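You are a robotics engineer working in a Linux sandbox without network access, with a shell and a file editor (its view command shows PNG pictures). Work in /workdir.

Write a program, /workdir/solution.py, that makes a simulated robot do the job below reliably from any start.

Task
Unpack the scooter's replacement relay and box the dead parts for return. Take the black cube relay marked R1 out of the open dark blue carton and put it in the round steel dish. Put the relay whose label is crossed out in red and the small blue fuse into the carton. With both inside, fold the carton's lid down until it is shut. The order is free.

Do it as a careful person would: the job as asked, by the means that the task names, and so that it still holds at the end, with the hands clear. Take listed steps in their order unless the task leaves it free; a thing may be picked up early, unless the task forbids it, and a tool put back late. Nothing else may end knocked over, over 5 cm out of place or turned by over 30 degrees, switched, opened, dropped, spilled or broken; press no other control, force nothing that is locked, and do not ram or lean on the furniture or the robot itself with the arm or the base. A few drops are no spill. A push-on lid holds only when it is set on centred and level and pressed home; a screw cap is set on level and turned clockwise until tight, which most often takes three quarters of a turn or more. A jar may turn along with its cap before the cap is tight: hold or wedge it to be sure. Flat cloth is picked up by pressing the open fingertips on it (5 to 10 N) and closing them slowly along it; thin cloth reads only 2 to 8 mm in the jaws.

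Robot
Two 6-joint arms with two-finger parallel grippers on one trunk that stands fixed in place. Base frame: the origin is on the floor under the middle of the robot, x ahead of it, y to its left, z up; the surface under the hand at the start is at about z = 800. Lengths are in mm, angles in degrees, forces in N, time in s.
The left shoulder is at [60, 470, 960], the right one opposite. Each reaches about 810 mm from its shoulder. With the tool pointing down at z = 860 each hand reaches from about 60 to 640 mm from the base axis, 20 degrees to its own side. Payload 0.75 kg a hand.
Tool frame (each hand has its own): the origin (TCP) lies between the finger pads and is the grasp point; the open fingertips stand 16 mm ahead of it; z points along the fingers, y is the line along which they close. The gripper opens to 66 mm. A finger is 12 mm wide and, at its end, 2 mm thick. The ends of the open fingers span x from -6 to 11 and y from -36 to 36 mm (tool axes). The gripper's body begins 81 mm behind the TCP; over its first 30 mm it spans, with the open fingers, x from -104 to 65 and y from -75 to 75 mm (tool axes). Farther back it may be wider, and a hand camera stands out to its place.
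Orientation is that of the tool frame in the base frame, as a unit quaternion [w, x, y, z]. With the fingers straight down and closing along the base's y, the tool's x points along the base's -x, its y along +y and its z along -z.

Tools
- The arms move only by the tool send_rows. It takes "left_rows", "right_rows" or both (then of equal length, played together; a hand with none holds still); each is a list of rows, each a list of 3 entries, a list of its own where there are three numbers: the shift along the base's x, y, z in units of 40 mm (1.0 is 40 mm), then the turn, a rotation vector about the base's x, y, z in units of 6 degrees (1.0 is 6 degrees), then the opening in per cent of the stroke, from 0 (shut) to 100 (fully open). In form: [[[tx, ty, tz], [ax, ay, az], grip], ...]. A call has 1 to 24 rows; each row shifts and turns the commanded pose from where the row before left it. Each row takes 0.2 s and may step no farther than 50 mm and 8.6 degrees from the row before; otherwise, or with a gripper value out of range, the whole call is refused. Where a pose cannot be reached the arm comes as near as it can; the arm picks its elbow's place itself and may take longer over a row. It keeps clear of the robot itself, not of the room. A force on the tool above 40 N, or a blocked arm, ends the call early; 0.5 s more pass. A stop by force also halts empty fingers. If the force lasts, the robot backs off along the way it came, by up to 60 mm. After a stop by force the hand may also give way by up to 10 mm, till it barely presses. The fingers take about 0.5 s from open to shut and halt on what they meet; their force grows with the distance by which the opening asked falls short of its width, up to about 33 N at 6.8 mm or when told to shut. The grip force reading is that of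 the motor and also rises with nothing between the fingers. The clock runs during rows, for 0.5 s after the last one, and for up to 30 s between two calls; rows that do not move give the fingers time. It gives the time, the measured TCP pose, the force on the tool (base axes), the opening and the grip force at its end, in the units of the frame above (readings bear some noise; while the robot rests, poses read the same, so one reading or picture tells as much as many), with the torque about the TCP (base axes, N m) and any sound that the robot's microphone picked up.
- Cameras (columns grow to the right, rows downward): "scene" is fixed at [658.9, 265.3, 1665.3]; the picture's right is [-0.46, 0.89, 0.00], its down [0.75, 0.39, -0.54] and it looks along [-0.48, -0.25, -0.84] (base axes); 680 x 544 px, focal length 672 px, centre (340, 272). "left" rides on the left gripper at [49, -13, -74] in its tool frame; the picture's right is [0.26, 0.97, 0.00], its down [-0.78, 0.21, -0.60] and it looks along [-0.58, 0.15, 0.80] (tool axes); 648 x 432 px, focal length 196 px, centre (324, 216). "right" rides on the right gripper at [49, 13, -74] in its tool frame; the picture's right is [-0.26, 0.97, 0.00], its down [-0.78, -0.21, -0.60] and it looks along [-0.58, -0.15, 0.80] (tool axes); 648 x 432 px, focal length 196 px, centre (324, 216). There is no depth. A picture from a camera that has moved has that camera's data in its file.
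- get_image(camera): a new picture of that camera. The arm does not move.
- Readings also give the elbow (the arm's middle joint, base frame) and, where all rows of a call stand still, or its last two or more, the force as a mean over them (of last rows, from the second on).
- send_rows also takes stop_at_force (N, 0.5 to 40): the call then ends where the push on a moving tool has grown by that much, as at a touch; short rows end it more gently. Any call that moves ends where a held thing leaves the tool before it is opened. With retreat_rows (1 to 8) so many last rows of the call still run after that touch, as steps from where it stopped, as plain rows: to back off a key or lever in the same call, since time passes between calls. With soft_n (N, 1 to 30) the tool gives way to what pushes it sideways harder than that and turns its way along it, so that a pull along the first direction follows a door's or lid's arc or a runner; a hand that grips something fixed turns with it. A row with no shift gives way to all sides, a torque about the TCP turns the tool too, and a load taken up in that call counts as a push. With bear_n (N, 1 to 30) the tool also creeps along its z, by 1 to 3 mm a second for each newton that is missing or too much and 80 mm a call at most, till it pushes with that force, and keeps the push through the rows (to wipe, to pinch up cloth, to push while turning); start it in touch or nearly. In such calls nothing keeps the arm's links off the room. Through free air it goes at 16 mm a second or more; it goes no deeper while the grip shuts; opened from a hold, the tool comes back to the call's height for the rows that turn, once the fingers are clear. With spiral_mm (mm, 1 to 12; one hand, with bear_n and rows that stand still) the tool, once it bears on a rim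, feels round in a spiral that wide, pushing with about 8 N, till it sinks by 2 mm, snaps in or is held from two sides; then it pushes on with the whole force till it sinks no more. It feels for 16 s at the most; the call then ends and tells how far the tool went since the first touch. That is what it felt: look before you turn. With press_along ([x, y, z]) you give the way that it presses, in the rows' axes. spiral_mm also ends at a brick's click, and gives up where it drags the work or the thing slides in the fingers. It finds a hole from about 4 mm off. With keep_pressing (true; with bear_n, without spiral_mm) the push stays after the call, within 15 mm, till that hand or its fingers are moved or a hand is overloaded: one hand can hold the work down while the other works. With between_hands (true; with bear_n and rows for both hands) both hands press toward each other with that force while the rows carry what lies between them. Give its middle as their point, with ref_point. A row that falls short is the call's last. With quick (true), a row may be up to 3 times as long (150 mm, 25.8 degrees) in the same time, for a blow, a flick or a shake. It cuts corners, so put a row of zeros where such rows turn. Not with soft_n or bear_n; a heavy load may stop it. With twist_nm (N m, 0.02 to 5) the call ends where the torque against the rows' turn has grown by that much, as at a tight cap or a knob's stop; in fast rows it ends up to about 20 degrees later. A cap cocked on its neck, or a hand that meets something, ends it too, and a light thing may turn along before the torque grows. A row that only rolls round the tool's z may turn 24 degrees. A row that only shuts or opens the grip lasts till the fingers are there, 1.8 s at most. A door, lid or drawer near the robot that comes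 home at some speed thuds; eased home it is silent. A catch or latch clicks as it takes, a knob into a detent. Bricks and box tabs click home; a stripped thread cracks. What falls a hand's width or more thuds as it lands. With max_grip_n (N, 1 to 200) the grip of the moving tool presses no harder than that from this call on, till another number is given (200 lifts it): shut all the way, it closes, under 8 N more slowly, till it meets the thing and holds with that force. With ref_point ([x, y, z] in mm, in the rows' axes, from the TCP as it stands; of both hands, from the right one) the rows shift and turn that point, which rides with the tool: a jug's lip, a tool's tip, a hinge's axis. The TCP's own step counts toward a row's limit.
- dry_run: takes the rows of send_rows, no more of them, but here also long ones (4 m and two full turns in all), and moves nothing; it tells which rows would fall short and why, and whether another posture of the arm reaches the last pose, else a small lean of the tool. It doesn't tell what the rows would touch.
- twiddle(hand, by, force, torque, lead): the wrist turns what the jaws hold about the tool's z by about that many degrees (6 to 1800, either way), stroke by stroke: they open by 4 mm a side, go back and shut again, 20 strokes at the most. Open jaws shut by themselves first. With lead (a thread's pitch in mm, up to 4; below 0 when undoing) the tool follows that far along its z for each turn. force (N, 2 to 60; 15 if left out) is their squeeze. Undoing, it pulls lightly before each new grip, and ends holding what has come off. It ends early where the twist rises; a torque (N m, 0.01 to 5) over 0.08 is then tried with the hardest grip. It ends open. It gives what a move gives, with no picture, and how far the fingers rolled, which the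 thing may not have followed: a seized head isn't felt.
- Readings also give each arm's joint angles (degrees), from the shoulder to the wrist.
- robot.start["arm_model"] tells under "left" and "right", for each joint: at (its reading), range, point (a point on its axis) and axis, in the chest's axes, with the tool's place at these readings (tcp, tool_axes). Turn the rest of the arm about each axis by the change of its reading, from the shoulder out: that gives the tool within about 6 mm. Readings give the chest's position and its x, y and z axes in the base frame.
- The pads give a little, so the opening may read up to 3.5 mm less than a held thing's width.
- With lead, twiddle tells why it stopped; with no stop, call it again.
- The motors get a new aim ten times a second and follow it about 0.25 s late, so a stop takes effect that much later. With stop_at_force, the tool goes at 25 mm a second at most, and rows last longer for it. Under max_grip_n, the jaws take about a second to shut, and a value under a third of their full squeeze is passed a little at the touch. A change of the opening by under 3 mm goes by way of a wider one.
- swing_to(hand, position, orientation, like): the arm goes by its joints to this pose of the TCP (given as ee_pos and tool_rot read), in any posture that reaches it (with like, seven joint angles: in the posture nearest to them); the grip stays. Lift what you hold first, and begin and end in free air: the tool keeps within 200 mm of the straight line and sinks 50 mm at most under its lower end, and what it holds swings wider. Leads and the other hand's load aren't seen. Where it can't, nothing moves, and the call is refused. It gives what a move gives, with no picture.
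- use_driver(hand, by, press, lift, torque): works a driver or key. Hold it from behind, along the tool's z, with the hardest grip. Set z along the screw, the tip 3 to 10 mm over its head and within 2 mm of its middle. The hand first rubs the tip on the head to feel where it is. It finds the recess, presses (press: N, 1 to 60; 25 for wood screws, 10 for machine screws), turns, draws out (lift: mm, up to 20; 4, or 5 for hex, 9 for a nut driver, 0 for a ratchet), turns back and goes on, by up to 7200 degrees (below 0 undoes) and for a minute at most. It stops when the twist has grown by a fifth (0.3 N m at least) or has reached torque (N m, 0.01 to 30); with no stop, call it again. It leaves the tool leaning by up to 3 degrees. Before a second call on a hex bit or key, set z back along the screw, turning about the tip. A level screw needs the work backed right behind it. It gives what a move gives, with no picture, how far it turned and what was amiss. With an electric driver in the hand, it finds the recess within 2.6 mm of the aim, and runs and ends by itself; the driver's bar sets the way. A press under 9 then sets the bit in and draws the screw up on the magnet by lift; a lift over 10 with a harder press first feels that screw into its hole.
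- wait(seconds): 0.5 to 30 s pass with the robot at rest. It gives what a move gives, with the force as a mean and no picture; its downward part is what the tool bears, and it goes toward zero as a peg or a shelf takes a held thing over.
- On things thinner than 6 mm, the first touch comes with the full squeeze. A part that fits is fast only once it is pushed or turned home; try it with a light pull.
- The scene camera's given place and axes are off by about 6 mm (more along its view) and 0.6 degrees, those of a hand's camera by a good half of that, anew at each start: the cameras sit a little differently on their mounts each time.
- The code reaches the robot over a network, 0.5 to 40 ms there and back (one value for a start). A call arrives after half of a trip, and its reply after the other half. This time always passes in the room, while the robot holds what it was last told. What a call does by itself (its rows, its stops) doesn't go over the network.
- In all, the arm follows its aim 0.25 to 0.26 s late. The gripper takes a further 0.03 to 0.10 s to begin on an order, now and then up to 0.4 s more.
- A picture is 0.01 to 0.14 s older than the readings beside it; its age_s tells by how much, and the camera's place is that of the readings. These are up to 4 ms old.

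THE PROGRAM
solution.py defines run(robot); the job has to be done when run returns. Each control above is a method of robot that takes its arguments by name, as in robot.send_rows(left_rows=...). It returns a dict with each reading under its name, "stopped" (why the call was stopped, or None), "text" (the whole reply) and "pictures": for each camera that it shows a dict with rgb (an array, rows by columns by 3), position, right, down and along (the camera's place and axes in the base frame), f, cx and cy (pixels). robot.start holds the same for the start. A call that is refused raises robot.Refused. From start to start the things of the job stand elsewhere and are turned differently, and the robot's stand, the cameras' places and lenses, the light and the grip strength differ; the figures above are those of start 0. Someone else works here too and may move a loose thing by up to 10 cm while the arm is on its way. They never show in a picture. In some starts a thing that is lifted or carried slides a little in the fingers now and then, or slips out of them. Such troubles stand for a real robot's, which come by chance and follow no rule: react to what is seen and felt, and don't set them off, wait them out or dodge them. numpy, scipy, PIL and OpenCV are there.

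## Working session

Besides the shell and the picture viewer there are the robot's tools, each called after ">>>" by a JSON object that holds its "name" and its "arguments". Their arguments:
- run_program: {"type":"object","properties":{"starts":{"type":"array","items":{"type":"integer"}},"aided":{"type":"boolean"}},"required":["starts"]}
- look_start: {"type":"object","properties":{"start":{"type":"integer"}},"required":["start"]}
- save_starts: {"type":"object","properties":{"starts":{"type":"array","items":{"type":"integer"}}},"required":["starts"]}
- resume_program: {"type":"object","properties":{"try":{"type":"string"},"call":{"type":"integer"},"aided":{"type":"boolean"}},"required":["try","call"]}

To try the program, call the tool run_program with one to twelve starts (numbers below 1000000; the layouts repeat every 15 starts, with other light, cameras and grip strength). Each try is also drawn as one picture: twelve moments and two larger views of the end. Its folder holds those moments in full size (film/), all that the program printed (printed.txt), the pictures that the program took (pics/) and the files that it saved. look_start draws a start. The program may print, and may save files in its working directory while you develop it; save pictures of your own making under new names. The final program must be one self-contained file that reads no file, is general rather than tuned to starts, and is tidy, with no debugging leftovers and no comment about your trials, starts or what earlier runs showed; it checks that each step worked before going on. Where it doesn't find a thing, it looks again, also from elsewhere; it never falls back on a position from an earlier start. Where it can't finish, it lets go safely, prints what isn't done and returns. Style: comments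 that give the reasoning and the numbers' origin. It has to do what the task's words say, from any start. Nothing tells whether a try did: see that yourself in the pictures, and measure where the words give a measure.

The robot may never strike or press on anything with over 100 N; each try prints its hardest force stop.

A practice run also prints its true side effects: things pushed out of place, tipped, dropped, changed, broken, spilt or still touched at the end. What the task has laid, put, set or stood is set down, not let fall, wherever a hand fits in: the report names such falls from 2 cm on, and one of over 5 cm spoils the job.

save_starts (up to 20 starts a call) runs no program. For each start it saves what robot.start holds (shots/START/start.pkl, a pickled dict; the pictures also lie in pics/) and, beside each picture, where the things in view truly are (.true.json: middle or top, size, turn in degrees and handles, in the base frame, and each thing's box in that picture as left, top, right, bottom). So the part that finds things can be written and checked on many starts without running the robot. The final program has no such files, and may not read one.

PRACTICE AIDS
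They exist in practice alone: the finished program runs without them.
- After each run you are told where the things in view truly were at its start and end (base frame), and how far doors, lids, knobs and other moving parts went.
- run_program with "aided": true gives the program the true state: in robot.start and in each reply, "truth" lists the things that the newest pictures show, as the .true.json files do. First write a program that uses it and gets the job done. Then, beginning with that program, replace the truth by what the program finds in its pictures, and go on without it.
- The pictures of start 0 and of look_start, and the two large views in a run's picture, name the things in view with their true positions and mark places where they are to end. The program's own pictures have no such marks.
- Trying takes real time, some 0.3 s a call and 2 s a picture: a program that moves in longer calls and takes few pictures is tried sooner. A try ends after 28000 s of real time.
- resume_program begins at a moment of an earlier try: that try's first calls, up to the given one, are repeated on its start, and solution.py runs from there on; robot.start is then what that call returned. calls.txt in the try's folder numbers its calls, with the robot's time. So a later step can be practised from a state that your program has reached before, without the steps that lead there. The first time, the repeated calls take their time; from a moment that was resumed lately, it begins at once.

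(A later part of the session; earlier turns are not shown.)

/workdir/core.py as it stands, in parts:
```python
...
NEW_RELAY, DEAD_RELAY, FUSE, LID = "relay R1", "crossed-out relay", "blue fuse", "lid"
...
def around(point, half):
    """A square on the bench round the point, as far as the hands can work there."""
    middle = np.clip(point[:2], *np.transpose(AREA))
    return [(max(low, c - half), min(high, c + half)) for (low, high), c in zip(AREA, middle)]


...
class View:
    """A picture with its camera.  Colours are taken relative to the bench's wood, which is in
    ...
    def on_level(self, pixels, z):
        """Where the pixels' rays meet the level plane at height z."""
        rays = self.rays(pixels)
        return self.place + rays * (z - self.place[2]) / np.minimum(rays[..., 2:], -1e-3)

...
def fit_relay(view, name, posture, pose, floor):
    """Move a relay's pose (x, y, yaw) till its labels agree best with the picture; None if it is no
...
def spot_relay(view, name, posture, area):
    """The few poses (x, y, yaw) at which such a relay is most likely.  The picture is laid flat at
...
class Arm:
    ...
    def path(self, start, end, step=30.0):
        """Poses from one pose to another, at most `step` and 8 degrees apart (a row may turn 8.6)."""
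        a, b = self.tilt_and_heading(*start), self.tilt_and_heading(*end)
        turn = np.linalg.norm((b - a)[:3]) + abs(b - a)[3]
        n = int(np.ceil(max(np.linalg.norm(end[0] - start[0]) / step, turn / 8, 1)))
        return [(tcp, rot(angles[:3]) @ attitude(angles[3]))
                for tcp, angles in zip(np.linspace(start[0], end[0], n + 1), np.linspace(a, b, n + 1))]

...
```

>>> {"name": "run_program", "arguments": {"starts": [4000,4001,4002,4003,4004,4005,4006,4007,4008,4009,4010,4011]}}

```text
start 4000: the program ran to its end; ended at 198 s after 206 calls; force stops 0; side effects: none; picture: runs/025_start4000/film.png
truly, at the start (base frame, mm): relay middle [340.0, 50.0, 824.0], turned -90.0 degrees; steel dish middle [298.0, 302.0, 812.0], turned 126.0 degrees; crossed-out relay middle [448.0, -182.0, 820.0], turned 10.0 degrees; controller carton top [340.0, 50.0, 804.0], turned -90.0 degrees; blown fuse middle [297.0, -130.0, 802.0], turned -90.0 degrees; controller carton middle [340.0, 50.0, 836.0], turned -90.0 degrees; carton lid middle [422.0, 50.0, 949.0], turned to 95.0 degrees (shut 0.0, open 170.0); relay middle [530.0, 180.0, 820.0], turned -76.0 degrees; blue ring lug middle [491.0, -76.0, 803.0], turned -85.0 degrees; relay middle [510.0, 50.0, 820.0], turned -40.0 degrees; green ring lug middle [525.0, -64.0, 803.0], turned -89.0 degrees; lead battery middle [540.0, 390.0, 851.0], turned 2.0 degrees; yellow ring lug middle [559.0, -52.0, 803.0], turned -93.0 degrees; car fuse middle [587.0, 249.0, 802.0], turned -60.0 degrees; socket wrench middle [515.0, -284.0, 806.0], turned -81.0 degrees
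truly, at the end (base frame, mm): relay middle [298.0, 306.0, 824.0], turned -90.0 degrees; steel dish middle [298.0, 302.0, 812.0], turned 126.0 degrees; controller carton middle [337.0, 58.0, 836.0], turned -90.0 degrees; carton lid middle [337.0, 58.0, 874.0], turned to -0.0 degrees (shut 0.0, open 170.0); socket wrench middle [515.0, -284.0, 806.0], turned -81.0 degrees; lead battery middle [540.0, 390.0, 851.0], turned 2.0 degrees; insulating tape middle [520.0, -440.0, 809.0], turned -90.0 degrees; right bench drawer middle [355.0, -240.0, 684.0], slid to 0.0 (shut 0.0, open 320.0); relay middle [530.0, 180.0, 820.0], turned -76.0 degrees; left bench drawer middle [355.0, 440.0, 684.0], slid to 0.0 (shut 0.0, open 320.0); red bench probe middle [528.0, 454.0, 805.0], turned -174.0 degrees; blue ring lug middle [491.0, -76.0, 803.0], turned -85.0 degrees
truly, parts that move: carton lid turns from 0 (shut) to 170 (open) degrees: 95 at the start, -0 to 95 on the way, -0 at the end; left bench drawer slides from 0 (shut) to 320 (open) mm: 0 at the start, 0 to 0 on the way, 0 at the end; right bench drawer slides from 0 (shut) to 320 (open) mm: 0 at the start, 0 to 0 on the way, 0 at the end
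The relay R1 is in its place.
The blue fuse is in its place.
The crossed-out relay is in its place.
The lid is shut.

start 4001: the program ran to its end; ended at 210 s after 212 calls; force stops 0; side effects: none; picture: runs/025_start4001/film.png
truly, at the start (base frame, mm): relay middle [390.0, 50.0, 824.0], turned -90.0 degrees; steel dish middle [388.0, 290.0, 812.0], turned -88.0 degrees; crossed-out relay middle [430.0, -209.0, 820.0], turned -51.0 degrees; controller carton top [390.0, 50.0, 804.0], turned -90.0 degrees; blown fuse middle [347.0, -130.0, 802.0], turned -90.0 degrees; controller carton middle [390.0, 50.0, 836.0], turned -90.0 degrees; carton lid middle [472.0, 50.0, 949.0], turned to 95.0 degrees (shut 0.0, open 170.0); blue ring lug middle [541.0, -76.0, 803.0], turned -85.0 degrees; relay middle [560.0, 50.0, 820.0], turned -40.0 degrees; green ring lug middle [575.0, -64.0, 803.0], turned -89.0 degrees
truly, at the end (base frame, mm): relay middle [388.0, 293.0, 824.0], turned -90.0 degrees; steel dish middle [388.0, 290.0, 812.0], turned -88.0 degrees; controller carton middle [388.0, 54.0, 836.0], turned -90.0 degrees; carton lid middle [388.0, 54.0, 874.0], turned to -0.0 degrees (shut 0.0, open 170.0); socket wrench middle [565.0, -284.0, 806.0], turned -82.0 degrees; right bench drawer middle [405.0, -240.0, 684.0], slid to 0.0 (shut 0.0, open 320.0); lead battery middle [590.0, 390.0, 851.0], turned 2.0 degrees
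truly, parts that move: carton lid turns from 0 (shut) to 170 (open) degrees: 95 at the start, -0 to 95 on the way, -0 at the end; right bench drawer slides from 0 (shut) to 320 (open) mm: 0 at the start, 0 to 0 on the way, 0 at the end; left bench drawer slides from 0 (shut) to 320 (open) mm: 0 at the start, 0 to 0 on the way, 0 at the end; tester power switch turns from -16 (shut) to 16 (open) degrees: -16 at the start, -16 to -16 on the way, -16 at the end
The relay R1 is in its place.
The blue fuse is in its place.
The crossed-out relay is in its place.
The lid is shut.

start 4002: the program ran to its end; ended at 223 s after 227 calls; force stops 0; side effects: none; picture: runs/025_start4002/film.png
truly, at the start (base frame, mm): relay middle [340.0, 0.0, 824.0], turned -90.0 degrees; steel dish middle [336.0, 223.0, 812.0], turned 6.0 degrees; crossed-out relay middle [445.0, -176.0, 820.0], turned -93.0 degrees; controller carton top [340.0, 0.0, 804.0], turned -90.0 degrees; blown fuse middle [297.0, -180.0, 802.0], turned -90.0 degrees; controller carton middle [340.0, 0.0, 836.0], turned -90.0 degrees; carton lid middle [422.0, 0.0, 949.0], turned to 95.0 degrees (shut 0.0, open 170.0); blue ring lug middle [491.0, -126.0, 803.0], turned -85.0 degrees; relay middle [530.0, 130.0, 820.0], turned -76.0 degrees; green ring lug middle [525.0, -114.0, 803.0], turned -89.0 degrees; relay middle [510.0, 0.0, 820.0], turned -40.0 degrees; yellow ring lug middle [559.0, -102.0, 803.0], turned -93.0 degrees
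truly, at the end (base frame, mm): relay middle [338.0, 226.0, 824.0], turned -90.0 degrees; steel dish middle [337.0, 223.0, 812.0], turned 6.0 degrees; controller carton middle [337.0, -5.0, 836.0], turned -90.0 degrees; carton lid middle [337.0, -5.0, 874.0], turned to -0.0 degrees (shut 0.0, open 170.0); socket wrench middle [515.0, -334.0, 806.0], turned -82.0 degrees; lead battery middle [540.0, 340.0, 851.0], turned 2.0 degrees; right bench drawer middle [355.0, -290.0, 684.0], slid to 0.0 (shut 0.0, open 320.0); blue ring lug middle [491.0, -126.0, 803.0], turned -85.0 degrees; left bench drawer middle [355.0, 390.0, 684.0], slid to 0.0 (shut 0.0, open 320.0); red bench probe middle [528.0, 404.0, 805.0], turned -174.0 degrees; insulating tape middle [520.0, -490.0, 809.0], turned -90.0 degrees; green ring lug middle [525.0, -114.0, 803.0], turned -89.0 degrees; relay middle [530.0, 130.0, 820.0], turned -76.0 degrees; blue phase wire middle [573.0, -229.0, 804.0]
truly, parts that move: carton lid turns from 0 (shut) to 170 (open) degrees: 95 at the start, -0 to 95 on the way, -0 at the end; left bench drawer slides from 0 (shut) to 320 (open) mm: 0 at the start, 0 to 0 on the way, 0 at the end; right bench drawer slides from 0 (shut) to 320 (open) mm: 0 at the start, 0 to 0 on the way, 0 at the end; tester power switch turns from -16 (shut) to 16 (open) degrees: -16 at the start, -16 to -16 on the way, -16 at the end; relay test button slides from 0 (shut) to 4 (open) mm: -0 at the start, -0 to -0 on the way, -0 at the end
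The relay R1 is in its place.
The blue fuse is in its place.
The crossed-out relay is in its place.
The lid is shut.

start 4003: the program ran to its end; ended at 208 s after 216 calls; force stops 0; side effects: none; picture: runs/025_start4003/film.png
truly, at the start (base frame, mm): relay middle [390.0, 0.0, 824.0], turned -90.0 degrees; steel dish middle [364.0, 204.0, 812.0], turned 17.0 degrees; crossed-out relay middle [425.0, -198.0, 820.0], turned 110.0 degrees; controller carton top [390.0, 0.0, 804.0], turned -90.0 degrees; blown fuse middle [347.0, -180.0, 802.0], turned -90.0 degrees; controller carton middle [390.0, 0.0, 836.0], turned -90.0 degrees; carton lid middle [472.0, 0.0, 949.0], turned to 95.0 degrees (shut 0.0, open 170.0); blue ring lug middle [541.0, -126.0, 803.0], turned -85.0 degrees; green ring lug middle [575.0, -114.0, 803.0], turned -89.0 degrees; relay middle [560.0, 0.0, 820.0], turned -40.0 degrees; socket wrench middle [565.0, -334.0, 806.0], turned -81.0 degrees; relay middle [580.0, 130.0, 820.0], turned -76.0 degrees; yellow ring lug middle [609.0, -102.0, 803.0], turned -93.0 degrees
truly, at the end (base frame, mm): relay middle [364.0, 205.0, 824.0], turned -90.0 degrees; steel dish middle [364.0, 204.0, 812.0], turned 17.0 degrees; controller carton middle [387.0, -2.0, 836.0], turned -91.0 degrees; carton lid middle [387.0, -2.0, 874.0], turned to -0.0 degrees (shut 0.0, open 170.0); socket wrench middle [565.0, -334.0, 806.0], turned -81.0 degrees; right bench drawer middle [405.0, -290.0, 684.0], slid to 0.0 (shut 0.0, open 320.0); lead battery middle [590.0, 340.0, 851.0], turned 2.0 degrees; left bench drawer middle [405.0, 390.0, 684.0], slid to 0.0 (shut 0.0, open 320.0)
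truly, parts that move: carton lid turns from 0 (shut) to 170 (open) degrees: 95 at the start, -0 to 95 on the way, -0 at the end; left bench drawer slides from 0 (shut) to 320 (open) mm: 0 at the start, 0 to 0 on the way, 0 at the end; right bench drawer slides from 0 (shut) to 320 (open) mm: 0 at the start, 0 to 0 on the way, 0 at the end; tester power switch turns from -16 (shut) to 16 (open) degrees: -16 at the start, -16 to -16 on the way, -16 at the end
The relay R1 is in its place.
The blue fuse is in its place.
The crossed-out relay is in its place.
The lid is shut.

start 4004: the program ran to its end; ended at 241 s after 250 calls; force stops 0; side effects: none; picture: runs/025_start4004/film.png
truly, at the start (base frame, mm): relay middle [390.0, 0.0, 824.0], turned -90.0 degrees; steel dish middle [403.0, 170.0, 812.0], turned 13.0 degrees; crossed-out relay middle [509.0, -223.0, 820.0], turned -39.0 degrees; controller carton top [390.0, 0.0, 804.0], turned -90.0 degrees; blown fuse middle [347.0, -180.0, 802.0], turned -90.0 degrees; controller carton middle [390.0, 0.0, 836.0], turned -90.0 degrees; carton lid middle [472.0, 0.0, 949.0], turned to 95.0 degrees (shut 0.0, open 170.0); blue ring lug middle [541.0, -126.0, 803.0], turned -85.0 degrees; relay middle [580.0, 130.0, 820.0], turned -76.0 degrees; relay middle [560.0, 0.0, 820.0], turned -40.0 degrees
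truly, at the end (base frame, mm): relay middle [404.0, 174.0, 824.0], turned -90.0 degrees; steel dish middle [403.0, 170.0, 812.0], turned 13.0 degrees; controller carton middle [387.0, 5.0, 836.0], turned -91.0 degrees; carton lid middle [387.0, 5.0, 874.0], turned to -0.0 degrees (shut 0.0, open 170.0); right bench drawer middle [405.0, -290.0, 684.0], slid to 0.0 (shut 0.0, open 320.0); lead battery middle [590.0, 340.0, 851.0], turned 2.0 degrees; socket wrench middle [565.0, -334.0, 806.0], turned -82.0 degrees; left bench drawer middle [405.0, 390.0, 684.0], slid to 0.0 (shut 0.0, open 320.0)
truly, parts that move: carton lid turns from 0 (shut) to 170 (open) degrees: 95 at the start, -0 to 95 on the way, -0 at the end; left bench drawer slides from 0 (shut) to 320 (open) mm: 0 at the start, 0 to 0 on the way, 0 at the end; right bench drawer slides from 0 (shut) to 320 (open) mm: 0 at the start, 0 to 0 on the way, 0 at the end; tester power switch turns from -16 (shut) to 16 (open) degrees: -16 at the start, -16 to -16 on the way, -16 at the end; relay test button slides from 0 (shut) to 4 (open) mm: -0 at the start, -0 to -0 on the way, -0 at the end
Setback: the relay R1 is not where it was.
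The relay R1 is in its place.
The blue fuse is in its place.
The crossed-out relay is in its place.
The lid is shut.

start 4005: the program ran to its end; ended at 215 s after 223 calls; force stops 0; side effects: none; picture: runs/025_start4005/film.png
truly, at the start (base frame, mm): relay middle [340.0, 50.0, 824.0], turned -90.0 degrees; steel dish middle [387.0, 262.0, 812.0], turned -74.0 degrees; crossed-out relay middle [336.0, -81.0, 820.0], turned 23.0 degrees; controller carton top [340.0, 50.0, 804.0], turned -90.0 degrees; blown fuse middle [297.0, -130.0, 802.0], turned -90.0 degrees; controller carton middle [340.0, 50.0, 836.0], turned -90.0 degrees; carton lid middle [422.0, 50.0, 949.0], turned to 95.0 degrees (shut 0.0, open 170.0); relay middle [530.0, 180.0, 820.0], turned -76.0 degrees; blue ring lug middle [491.0, -76.0, 803.0], turned -85.0 degrees; relay middle [510.0, 50.0, 820.0], turned -40.0 degrees; green ring lug middle [525.0, -64.0, 803.0], turned -89.0 degrees; lead battery middle [540.0, 390.0, 851.0], turned 2.0 degrees; yellow ring lug middle [559.0, -52.0, 803.0], turned -93.0 degrees; car fuse middle [587.0, 248.0, 802.0], turned -60.0 degrees; socket wrench middle [515.0, -284.0, 806.0], turned -82.0 degrees; blue phase wire middle [573.0, -179.0, 804.0]
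truly, at the end (base frame, mm): relay middle [386.0, 263.0, 824.0], turned -90.0 degrees; steel dish middle [386.0, 263.0, 812.0], turned -74.0 degrees; controller carton middle [338.0, 56.0, 836.0], turned -91.0 degrees; carton lid middle [338.0, 56.0, 874.0], turned to -0.0 degrees (shut 0.0, open 170.0); socket wrench middle [515.0, -284.0, 806.0], turned -82.0 degrees; lead battery middle [540.0, 390.0, 851.0], turned 2.0 degrees; right bench drawer middle [355.0, -240.0, 684.0], slid to 0.0 (shut 0.0, open 320.0); insulating tape middle [520.0, -440.0, 809.0], turned -90.0 degrees; relay middle [530.0, 180.0, 820.0], turned -76.0 degrees; left bench drawer middle [355.0, 440.0, 684.0], slid to 0.0 (shut 0.0, open 320.0); red bench probe middle [528.0, 454.0, 805.0], turned -174.0 degrees; blue ring lug middle [491.0, -76.0, 803.0], turned -85.0 degrees
truly, parts that move: carton lid turns from 0 (shut) to 170 (open) degrees: 95 at the start, -0 to 95.1 on the way, -0 at the end; left bench drawer slides from 0 (shut) to 320 (open) mm: 0 at the start, 0 to 0 on the way, 0 at the end; right bench drawer slides from 0 (shut) to 320 (open) mm: 0 at the start, 0 to 0 on the way, 0 at the end; tester power switch turns from -16 (shut) to 16 (open) degrees: -16 at the start, -16 to -16 on the way, -16 at the end
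The relay R1 is in its place.
The blue fuse is in its place.
The crossed-out relay is in its place.
The lid is shut.

start 4006: the program ran to its end; ended at 209 s after 217 calls; force stops 0; side effects: none; picture: runs/025_start4006/film.png
truly, at the start (base frame, mm): relay middle [340.0, 0.0, 824.0], turned -90.0 degrees; steel dish middle [339.0, 273.0, 812.0], turned 136.0 degrees; crossed-out relay middle [296.0, -262.0, 820.0], turned 140.0 degrees; controller carton top [340.0, 0.0, 804.0], turned -90.0 degrees; blown fuse middle [297.0, -180.0, 802.0], turned -90.0 degrees; controller carton middle [340.0, 0.0, 836.0], turned -90.0 degrees; carton lid middle [422.0, 0.0, 949.0], turned to 95.0 degrees (shut 0.0, open 170.0); blue ring lug middle [491.0, -126.0, 803.0], turned -85.0 degrees; green ring lug middle [525.0, -114.0, 803.0], turned -89.0 degrees; relay middle [510.0, 0.0, 820.0], turned -40.0 degrees; relay middle [530.0, 130.0, 820.0], turned -76.0 degrees; socket wrench middle [515.0, -334.0, 806.0], turned -81.0 degrees; yellow ring lug middle [559.0, -102.0, 803.0], turned -93.0 degrees; blue phase wire middle [573.0, -229.0, 804.0]; green phase wire middle [594.0, -214.0, 804.0]
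truly, at the end (base frame, mm): relay middle [341.0, 276.0, 824.0], turned -90.0 degrees; steel dish middle [339.0, 273.0, 812.0], turned 136.0 degrees; controller carton middle [337.0, -3.0, 836.0], turned -90.0 degrees; carton lid middle [337.0, -3.0, 874.0], turned to -0.0 degrees (shut 0.0, open 170.0); lead battery middle [540.0, 340.0, 851.0], turned 2.0 degrees; socket wrench middle [515.0, -334.0, 806.0], turned -81.0 degrees; right bench drawer middle [355.0, -290.0, 684.0], slid to 0.0 (shut 0.0, open 320.0); left bench drawer middle [355.0, 390.0, 684.0], slid to 0.0 (shut 0.0, open 320.0); red bench probe middle [528.0, 404.0, 805.0], turned -174.0 degrees; insulating tape middle [520.0, -490.0, 809.0], turned -90.0 degrees; relay middle [530.0, 130.0, 820.0], turned -76.0 degrees
truly, parts that move: carton lid turns from 0 (shut) to 170 (open) degrees: 95 at the start, -0 to 95 on the way, -0 at the end; left bench drawer slides from 0 (shut) to 320 (open) mm: 0 at the start, 0 to 0 on the way, 0 at the end; right bench drawer slides from 0 (shut) to 320 (open) mm: 0 at the start, 0 to 0 on the way, 0 at the end; tester power switch turns from -16 (shut) to 16 (open) degrees: -16 at the start, -16 to -16 on the way, -16 at the end
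The relay R1 is in its place.
The blue fuse is in its place.
The crossed-out relay is in its place.
The lid is shut.

start 4007: the program ran to its end; ended at 198 s after 211 calls; force stops 0; side effects: none; picture: runs/025_start4007/film.png
truly, at the start (base frame, mm): relay middle [340.0, 0.0, 824.0], turned -90.0 degrees; steel dish middle [307.0, 317.0, 812.0], turned -2.0 degrees; crossed-out relay middle [379.0, -224.0, 820.0], turned -45.0 degrees; controller carton top [340.0, 0.0, 804.0], turned -90.0 degrees; blown fuse middle [297.0, -180.0, 802.0], turned -90.0 degrees; controller carton middle [340.0, 0.0, 836.0], turned -90.0 degrees; carton lid middle [422.0, 0.0, 949.0], turned to 95.0 degrees (shut 0.0, open 170.0); blue ring lug middle [491.0, -126.0, 803.0], turned -85.0 degrees; relay middle [510.0, 0.0, 820.0], turned -40.0 degrees; relay middle [530.0, 130.0, 820.0], turned -76.0 degrees; green ring lug middle [525.0, -114.0, 803.0], turned -89.0 degrees
truly, at the end (base frame, mm): relay middle [302.0, 321.0, 824.0], turned -45.0 degrees; steel dish middle [307.0, 317.0, 812.0], turned -2.0 degrees; controller carton middle [338.0, 2.0, 836.0], turned -90.0 degrees; carton lid middle [338.0, 2.0, 874.0], turned to -0.0 degrees (shut 0.0, open 170.0); socket wrench middle [515.0, -334.0, 806.0], turned -81.0 degrees; lead battery middle [540.0, 340.0, 851.0], turned 2.0 degrees; right bench drawer middle [355.0, -290.0, 684.0], slid to 0.0 (shut 0.0, open 320.0); left bench drawer middle [355.0, 390.0, 684.0], slid to 0.0 (shut 0.0, open 320.0); blue ring lug middle [491.0, -126.0, 803.0], turned -85.0 degrees; red bench probe middle [528.0, 404.0, 805.0], turned -174.0 degrees; insulating tape middle [520.0, -490.0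, 809.0], turned -90.0 degrees; relay middle [530.0, 130.0, 820.0], turned -76.0 degrees
truly, parts that move: carton lid turns from 0 (shut) to 170 (open) degrees: 95 at the start, 0 to 95 on the way, -0 at the end; left bench drawer slides from 0 (shut) to 320 (open) mm: 0 at the start, 0 to 0 on the way, 0 at the end; right bench drawer slides from 0 (shut) to 320 (open) mm: 0 at the start, 0 to 0 on the way, 0 at the end; tester power switch turns from -16 (shut) to 16 (open) degrees: -16 at the start, -16 to -16 on the way, -16 at the end
The relay R1 is in its place.
The blue fuse is in its place.
The crossed-out relay is in its place.
The lid is shut.

start 4008: the program ran to its end; ended at 204 s after 219 calls; force stops 0; side effects: none; picture: runs/025_start4008/film.png
truly, at the start (base frame, mm): relay middle [340.0, 0.0, 824.0], turned -90.0 degrees; steel dish middle [275.0, 257.0, 812.0], turned -133.0 degrees; crossed-out relay middle [385.0, -231.0, 820.0], turned 105.0 degrees; controller carton top [340.0, 0.0, 804.0], turned -90.0 degrees; blown fuse middle [297.0, -180.0, 802.0], turned -90.0 degrees; controller carton middle [340.0, 0.0, 836.0], turned -90.0 degrees; carton lid middle [422.0, 0.0, 949.0], turned to 95.0 degrees (shut 0.0, open 170.0); blue ring lug middle [491.0, -126.0, 803.0], turned -85.0 degrees; green ring lug middle [525.0, -114.0, 803.0], turned -89.0 degrees; relay middle [510.0, 0.0, 820.0], turned -40.0 degrees; relay middle [530.0, 130.0, 820.0], turned -76.0 degrees; socket wrench middle [515.0, -334.0, 806.0], turned -82.0 degrees; yellow ring lug middle [559.0, -102.0, 803.0], turned -93.0 degrees; blue phase wire middle [573.0, -229.0, 804.0]; green phase wire middle [594.0, -214.0, 804.0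]; yellow phase wire middle [614.0, -200.0, 804.0]
truly, at the end (base frame, mm): relay middle [274.0, 260.0, 824.0], turned -91.0 degrees; steel dish middle [275.0, 257.0, 812.0], turned -133.0 degrees; controller carton middle [337.0, -5.0, 836.0], turned -90.0 degrees; carton lid middle [337.0, -5.0, 874.0], turned to -0.0 degrees (shut 0.0, open 170.0); socket wrench middle [515.0, -334.0, 806.0], turned -82.0 degrees; lead battery middle [540.0, 340.0, 851.0], turned 2.0 degrees; right bench drawer middle [355.0, -290.0, 684.0], slid to 0.0 (shut 0.0, open 320.0); blue ring lug middle [491.0, -126.0, 803.0], turned -85.0 degrees; left bench drawer middle [355.0, 390.0, 684.0], slid to 0.0 (shut 0.0, open 320.0); red bench probe middle [528.0, 404.0, 805.0], turned -174.0 degrees; insulating tape middle [520.0, -490.0, 809.0], turned -90.0 degrees; relay middle [530.0, 130.0, 820.0], turned -76.0 degrees; green ring lug middle [525.0, -114.0, 803.0], turned -89.0 degrees; blue phase wire middle [573.0, -229.0, 804.0]
truly, parts that move: carton lid turns from 0 (shut) to 170 (open) degrees: 95 at the start, -0 to 95.1 on the way, -0 at the end; left bench drawer slides from 0 (shut) to 320 (open) mm: 0 at the start, 0 to 0 on the way, 0 at the end; right bench drawer slides from 0 (shut) to 320 (open) mm: 0 at the start, 0 to 0 on the way, 0 at the end
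The relay R1 is in its place.
The blue fuse is in its place.
The crossed-out relay is in its place.
The lid is shut.

start 4009: the program ran to its end; ended at 225 s after 222 calls; force stops 0; side effects: none; picture: runs/025_start4009/film.png
truly, at the start (base frame, mm): relay middle [340.0, 0.0, 824.0], turned -90.0 degrees; steel dish middle [347.0, 261.0, 812.0], turned -44.0 degrees; crossed-out relay middle [441.0, -225.0, 820.0], turned -58.0 degrees; controller carton top [340.0, 0.0, 804.0], turned -90.0 degrees; blown fuse middle [297.0, -180.0, 802.0], turned -90.0 degrees; controller carton middle [340.0, 0.0, 836.0], turned -90.0 degrees; carton lid middle [422.0, 0.0, 949.0], turned to 95.0 degrees (shut 0.0, open 170.0); blue ring lug middle [491.0, -126.0, 803.0], turned -85.0 degrees; relay middle [510.0, 0.0, 820.0], turned -40.0 degrees; green ring lug middle [525.0, -114.0, 803.0], turned -89.0 degrees; relay middle [530.0, 130.0, 820.0], turned -76.0 degrees; yellow ring lug middle [559.0, -102.0, 803.0], turned -93.0 degrees
truly, at the end (base frame, mm): relay middle [346.0, 263.0, 824.0], turned -89.0 degrees; steel dish middle [346.0, 262.0, 812.0], turned -44.0 degrees; controller carton middle [337.0, 3.0, 836.0], turned -91.0 degrees; carton lid middle [337.0, 3.0, 874.0], turned to -0.0 degrees (shut 0.0, open 170.0); lead battery middle [540.0, 340.0, 851.0], turned 2.0 degrees; socket wrench middle [515.0, -334.0, 806.0], turned -82.0 degrees; right bench drawer middle [355.0, -290.0, 684.0], slid to 0.0 (shut 0.0, open 320.0); left bench drawer middle [355.0, 390.0, 684.0], slid to 0.0 (shut 0.0, open 320.0); red bench probe middle [528.0, 404.0, 805.0], turned -174.0 degrees; blue ring lug middle [491.0, -126.0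, 803.0], turned -85.0 degrees; insulating tape middle [520.0, -490.0, 809.0], turned -90.0 degrees; relay middle [530.0, 130.0, 820.0], turned -76.0 degrees
truly, parts that move: carton lid turns from 0 (shut) to 170 (open) degrees: 95 at the start, -0 to 95 on the way, -0 at the end; left bench drawer slides from 0 (shut) to 320 (open) mm: 0 at the start, 0 to 0 on the way, 0 at the end; right bench drawer slides from 0 (shut) to 320 (open) mm: 0 at the start, 0 to 0 on the way, 0 at the end; tester power switch turns from -16 (shut) to 16 (open) degrees: -16 at the start, -16 to -16 on the way, -16 at the end; relay test button slides from 0 (shut) to 4 (open) mm: -0 at the start, -0 to -0 on the way, -0 at the end
The relay R1 is in its place.
The blue fuse is in its place.
The crossed-out relay is in its place.
The lid is shut.

start 4010: the program ran to its end; ended at 208 s after 219 calls; force stops 0; side effects: none; picture: runs/025_start4010/film.png
truly, at the start (base frame, mm): relay middle [390.0, 0.0, 824.0], turned -90.0 degrees; steel dish middle [367.0, 301.0, 812.0], turned 82.0 degrees; crossed-out relay middle [446.0, -219.0, 820.0], turned 90.0 degrees; controller carton top [390.0, 0.0, 804.0], turned -90.0 degrees; blown fuse middle [347.0, -180.0, 802.0], turned -90.0 degrees; controller carton middle [390.0, 0.0, 836.0], turned -90.0 degrees; carton lid middle [472.0, 0.0, 949.0], turned to 95.0 degrees (shut 0.0, open 170.0); blue ring lug middle [541.0, -126.0, 803.0], turned -85.0 degrees; green ring lug middle [575.0, -114.0, 803.0], turned -89.0 degrees; relay middle [560.0, 0.0, 820.0], turned -40.0 degrees; socket wrench middle [565.0, -334.0, 806.0], turned -81.0 degrees; relay middle [580.0, 130.0, 820.0], turned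 -76.0 degrees; yellow ring lug middle [609.0, -102.0, 803.0], turned -93.0 degrees
truly, at the end (base frame, mm): relay middle [367.0, 302.0, 824.0], turned -90.0 degrees; steel dish middle [366.0, 301.0, 812.0], turned 82.0 degrees; controller carton middle [387.0, 7.0, 836.0], turned -90.0 degrees; carton lid middle [387.0, 7.0, 874.0], turned to -0.0 degrees (shut 0.0, open 170.0); right bench drawer middle [405.0, -290.0, 684.0], slid to 0.0 (shut 0.0, open 320.0); socket wrench middle [565.0, -334.0, 806.0], turned -81.0 degrees; lead battery middle [590.0, 340.0, 851.0], turned 2.0 degrees; left bench drawer middle [405.0, 390.0, 684.0], slid to 0.0 (shut 0.0, open 320.0)
truly, parts that move: carton lid turns from 0 (shut) to 170 (open) degrees: 95 at the start, -0 to 95.1 on the way, -0 at the end; left bench drawer slides from 0 (shut) to 320 (open) mm: 0 at the start, 0 to 0 on the way, 0 at the end; right bench drawer slides from 0 (shut) to 320 (open) mm: 0 at the start, 0 to 0 on the way, 0 at the end; tester power switch turns from -16 (shut) to 16 (open) degrees: -16 at the start, -16 to -16 on the way, -16 at the end; relay test button slides from 0 (shut) to 4 (open) mm: -0 at the start, -0 to -0 on the way, -0 at the end
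The relay R1 is in its place.
The blue fuse is in its place.
The crossed-out relay is in its place.
The lid is shut.

start 4011: the program ran to its end; ended at 202 s after 210 calls; force stops 0; side effects: none; picture: runs/025_start4011/film.png
truly, at the start (base frame, mm): relay middle [340.0, 0.0, 824.0], turned -90.0 degrees; steel dish middle [411.0, 191.0, 812.0], turned 99.0 degrees; crossed-out relay middle [361.0, -284.0, 820.0], turned -76.0 degrees; controller carton top [340.0, 0.0, 804.0], turned -90.0 degrees; blown fuse middle [297.0, -180.0, 802.0], turned -90.0 degrees; controller carton middle [340.0, 0.0, 836.0], turned -90.0 degrees; carton lid middle [422.0, 0.0, 949.0], turned to 95.0 degrees (shut 0.0, open 170.0); blue ring lug middle [491.0, -126.0, 803.0], turned -85.0 degrees; green ring lug middle [525.0, -114.0, 803.0], turned -89.0 degrees; relay middle [510.0, 0.0, 820.0], turned -40.0 degrees; relay middle [530.0, 130.0, 820.0], turned -76.0 degrees; yellow ring lug middle [559.0, -102.0, 803.0], turned -93.0 degrees; socket wrench middle [515.0, -334.0, 806.0], turned -82.0 degrees; blue phase wire middle [573.0, -229.0, 804.0]; green phase wire middle [594.0, -214.0, 804.0]; yellow phase wire middle [614.0, -200.0, 804.0]
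truly, at the end (base frame, mm): relay middle [410.0, 193.0, 824.0], turned -91.0 degrees; steel dish middle [409.0, 193.0, 812.0], turned 99.0 degrees; controller carton middle [338.0, 2.0, 836.0], turned -90.0 degrees; carton lid middle [338.0, 2.0, 874.0], turned to -0.0 degrees (shut 0.0, open 170.0); lead battery middle [540.0, 340.0, 851.0], turned 2.0 degrees; socket wrench middle [515.0, -334.0, 806.0], turned -82.0 degrees; right bench drawer middle [355.0, -290.0, 684.0], slid to 0.0 (shut 0.0, open 320.0); left bench drawer middle [355.0, 390.0, 684.0], slid to 0.0 (shut 0.0, open 320.0); red bench probe middle [528.0, 404.0, 805.0], turned -174.0 degrees; blue ring lug middle [491.0, -126.0, 803.0], turned -85.0 degrees; relay middle [530.0, 130.0, 820.0], turned -76.0 degrees; insulating tape middle [520.0, -490.0, 809.0], turned -90.0 degrees
truly, parts that move: carton lid turns from 0 (shut) to 170 (open) degrees: 95 at the start, -0 to 95 on the way, -0 at the end; left bench drawer slides from 0 (shut) to 320 (open) mm: 0 at the start, 0 to 0 on the way, 0 at the end; right bench drawer slides from 0 (shut) to 320 (open) mm: 0 at the start, 0 to 0 on the way, 0 at the end; tester power switch turns from -16 (shut) to 16 (open) degrees: -16 at the start, -16 to -16 on the way, -16 at the end; relay test button slides from 0 (shut) to 4 (open) mm: -0 at the start, -0 to -0 on the way, -0 at the end
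The relay R1 is in its place.
The blue fuse is in its place.
The crossed-out relay is in its place.
The lid is shut.
```

```bash
cd /workdir/runs/025_start4004 && ls . pics film | head -80; head -70 calls.txt | cut -c1-200
```

```text
.:
calls.txt
film
film.png
pics
printed.txt
solution.py

film:
00_0s.png
01_21s.png
02_38s.png
03_58s.png
04_74s.png
05_91s.png
06_108s.png
07_129s.png
08_153s.png
09_185s.png
10_212s.png
11_241s.png

pics:
000_left.json
000_left.png
000_right.json
000_right.png
000_scene.json
000_scene.png
004_left.json
004_left.png
005_scene.json
005_scene.png
007_left.json
007_left.png
010_left.json
010_left.png
012_left.json
012_left.png
015_left.json
015_left.png
028_left.json
028_left.png
029_scene.json
029_scene.png
035_scene.json
035_scene.png
038_left.json
038_left.png
050_left.json
050_left.png
051_scene.json
051_scene.png
067_scene.json
067_scene.png
070_left.json
070_left.png
099_left.json
099_left.png
103_right.json
103_right.png
104_scene.json
104_scene.png
106_right.json
106_right.png
109_right.json
109_right.png
111_right.json
111_right.png
114_right.json
114_right.png
126_right.json
126_right.png
127_scene.json
127_scene.png
142_scene.json
142_scene.png
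144_right.json
144_right.png
174_right.json
1 3.1 s send_rows
2 6.2 s send_rows
3 6.2 s get_image
4 6.3 s get_image
5 11.2 s send_rows
6 11.2 s get_image
7 13.1 s send_rows
8 13.2 s get_image
9 15.1 s send_rows
10 15.1 s get_image
11 20.9 s send_rows
12 20.9 s get_image
13 22.4 s send_rows
14 23.1 s send_rows
15 23.8 s send_rows
16 24.6 s send_rows
17 25.3 s send_rows
18 26.0 s send_rows
19 26.8 s send_rows
20 27.6 s send_rows
21 28.3 s send_rows
22 29.1 s send_rows
23 29.8 s send_rows
24 29.9 s get_image
25 29.9 s get_image
26 32.7 s send_rows
27 33.4 s send_rows
28 36.8 s send_rows
29 37.7 s send_rows
30 37.7 s get_image
31 44.3 s send_rows
32 44.3 s get_image
33 45.8 s send_rows
34 46.6 s send_rows
35 47.3 s send_rows
36 48.0 s send_rows
37 48.8 s send_rows
38 49.5 s send_rows
39 50.3 s send_rows
40 51.0 s send_rows
41 51.7 s send_rows
42 52.5 s send_rows
43 52.5 s get_image
44 52.6 s get_image
45 53.8 s send_rows
46 54.5 s send_rows
47 55.2 s send_rows
48 56.0 s send_rows
49 56.7 s send_rows
50 57.4 s send_rows
51 58.2 s send_rows
52 58.9 s send_rows
53 59.6 s send_rows
54 60.6 s send_rows
55 61.3 s send_rows
56 63.1 s send_rows
57 64.0 s send_rows
58 64.0 s get_image
59 65.9 s send_rows
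60 66.6 s send_rows
61 66.6 s get_image
62 67.6 s send_rows
63 68.3 s send_rows
64 69.0 s send_rows
65 69.8 s send_rows
66 70.5 s send_rows
67 71.2 s send_rows
68 72.0 s send_rows
69 72.7 s send_rows
70 73.5 s send_rows
```

View /workdir/runs/025_start4004/film.png

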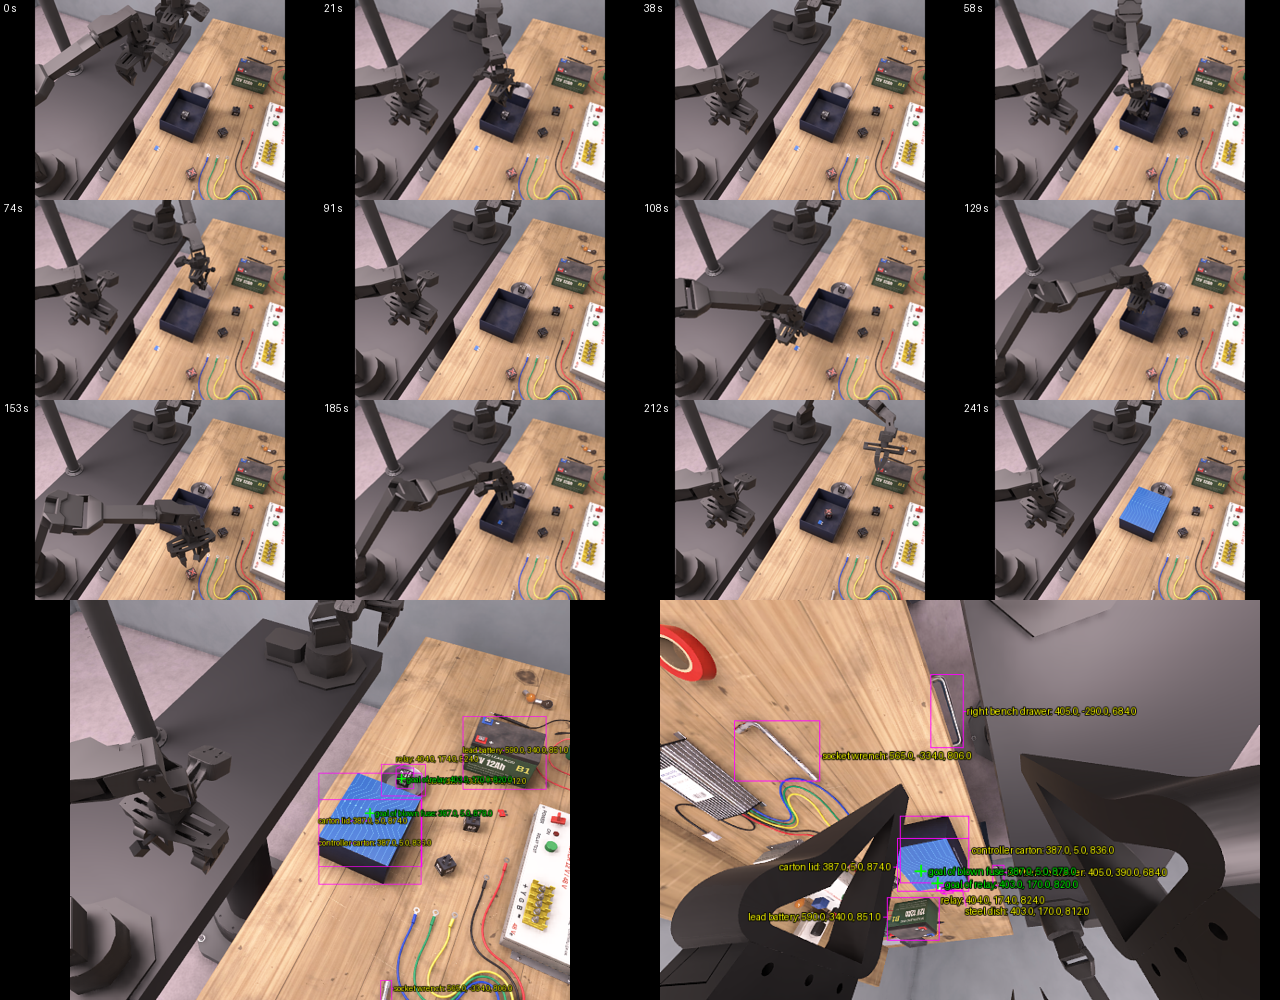

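```bash
cd /workdir/runs/025_start4004/pics && python -c "
from PIL import Image
ims=[Image.open(f).convert('RGB') for f in ('015_left.png','028_left.png','038_left.png','050_left.png')]
m=Image.new('RGB',(1296,864))
for i,im in enumerate(ims): m.paste(im,((i%2)*648,(i//2)*432))
m.save('/workdir/dev/m1.png')"; cat 028_left.json
```

```text
{"position": [411.4, 20.7, 948.6], "right": [0.2718, -0.9562, 0.1087], "down": [-0.8834, -0.2031, 0.4224], "along": [-0.3819, -0.2109, -0.8999], "f": 196.2, "cx": 324.0, "cy": 216.0, "age_s": 0.035}
```

View /workdir/dev/m1.png

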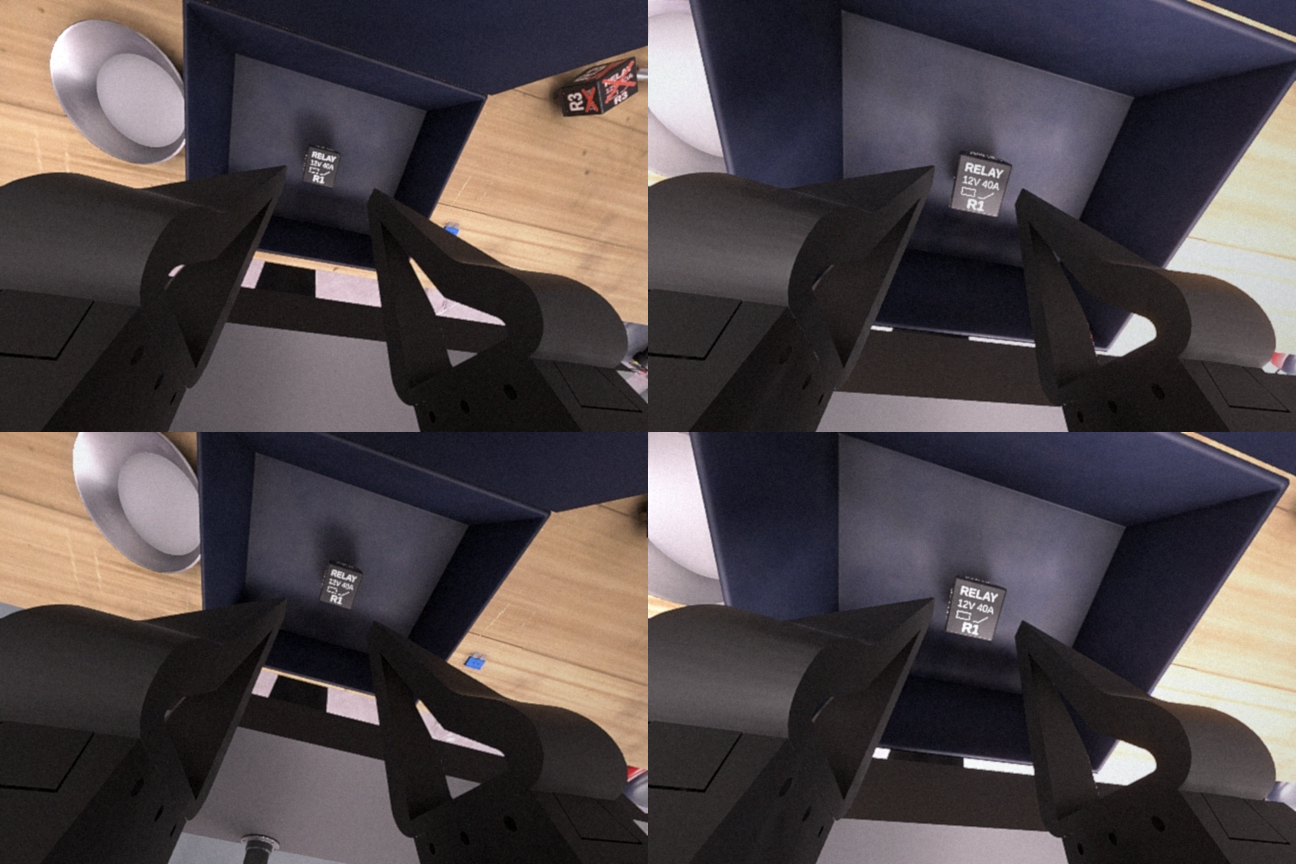

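```bash
cd /workdir && cat > dev/t_miss.py <<'E'
import sys,json,numpy as np,cv2
sys.path.insert(0,'/workdir')
import core
from core import *
from PIL import Image
np.set_printoptions(precision=2,suppress=True)
def load(p):
    d=json.load(open(p+'.json'));d['rgb']=np.array(Image.open(p+'.png').convert('RGB'));return d
if __name__=='__main__':
  for n in sys.argv[2:]:
    d=load(f'runs/{sys.argv[1]}/pics/{n}');v=View(d)
    log = np.log(cv2.GaussianBlur(np.asarray(d["rgb"], np.float32), (0, 0), 0.6) + 6)
    r, g, b = log.transpose(2, 0, 1)
    brown = ((r - b > 0.12) & (r - g > 0.02) & (r - g < 0.45) & (g - b > 0.04)& (g > np.log(70)) & (r < np.log(252)))
    print(n,'brown',brown.sum(),np.exp(np.median(log[brown],0)))
    px=np.array([332.,186.]);p=v.on_level(px,843)
    print(' relay at',p,'wood',v.wood[176:196,322:342].mean(),'blue',v.blue[176:196,322:342].mean(),'light',v.light[176:196,322:342].mean())
    for pose in spot_relay(v,NEW_RELAY,'upright',around(p,60)):
        og=core.looks_genuine;core.looks_genuine=lambda *a:True
        t=fit_relay(v,NEW_RELAY,'upright',pose,804);core.looks_genuine=og
        print('  ',pose,t.foot,t.score,bool(fit_relay(v,NEW_RELAY,'upright',pose,804)))
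E
python dev/t_miss.py 025_start4004 028_left 050_left 015_left
```

```text
028_left brown 5895 [219.2  207.97 177.  ]
 relay at [385.27  -3.73 843.  ] wood 0.8505595 blue 0.19401139 light -0.34636596
   [386.77  24.77 315.  ] [386.77  26.37 804.  ] 0.4060577186576195 False
   [403.27  -3.73  90.  ] [403.67  -2.13 804.  ] 0.41209021046626626 True
050_left brown 15898 [234.78 215.3  179.23]
 relay at [381.27  -8.   843.  ] wood 0.32900256 blue 0.24709839 light -0.37753785
   [384.27  -3.5  270.  ] [384.67  -3.5  804.  ] 0.880789284374944 True
   [345.27  16.   345.  ] [346.27  16.   804.  ] 0.4253549840023841 True
   [379.77 -17.     0.  ] [379.17 -17.4  804.  ] 0.4612154302759375 True
   [402.27 -15.5  240.  ] [398.87 -17.9  804.  ] 0.4343249726054939 True
015_left brown 55994 [211.39 169.93 135.55]
 relay at [368.19 -24.76 843.  ] wood 0.0 blue 0.5148109 light -0.91234666
   [381.69  -9.76 270.  ] [382.09  -9.76 804.  ] 0.9125078256699584 True
   [315.69  33.74  75.  ] [322.49  32.74 804.  ] 0.25836814251164636 True
   [374.19   2.24 195.  ] [373.59   2.84 804.  ] 0.4434239126902342 True
   [399.69 -23.26 240.  ] [395.89 -24.66 804.  ] 0.5397676230190311 True
```

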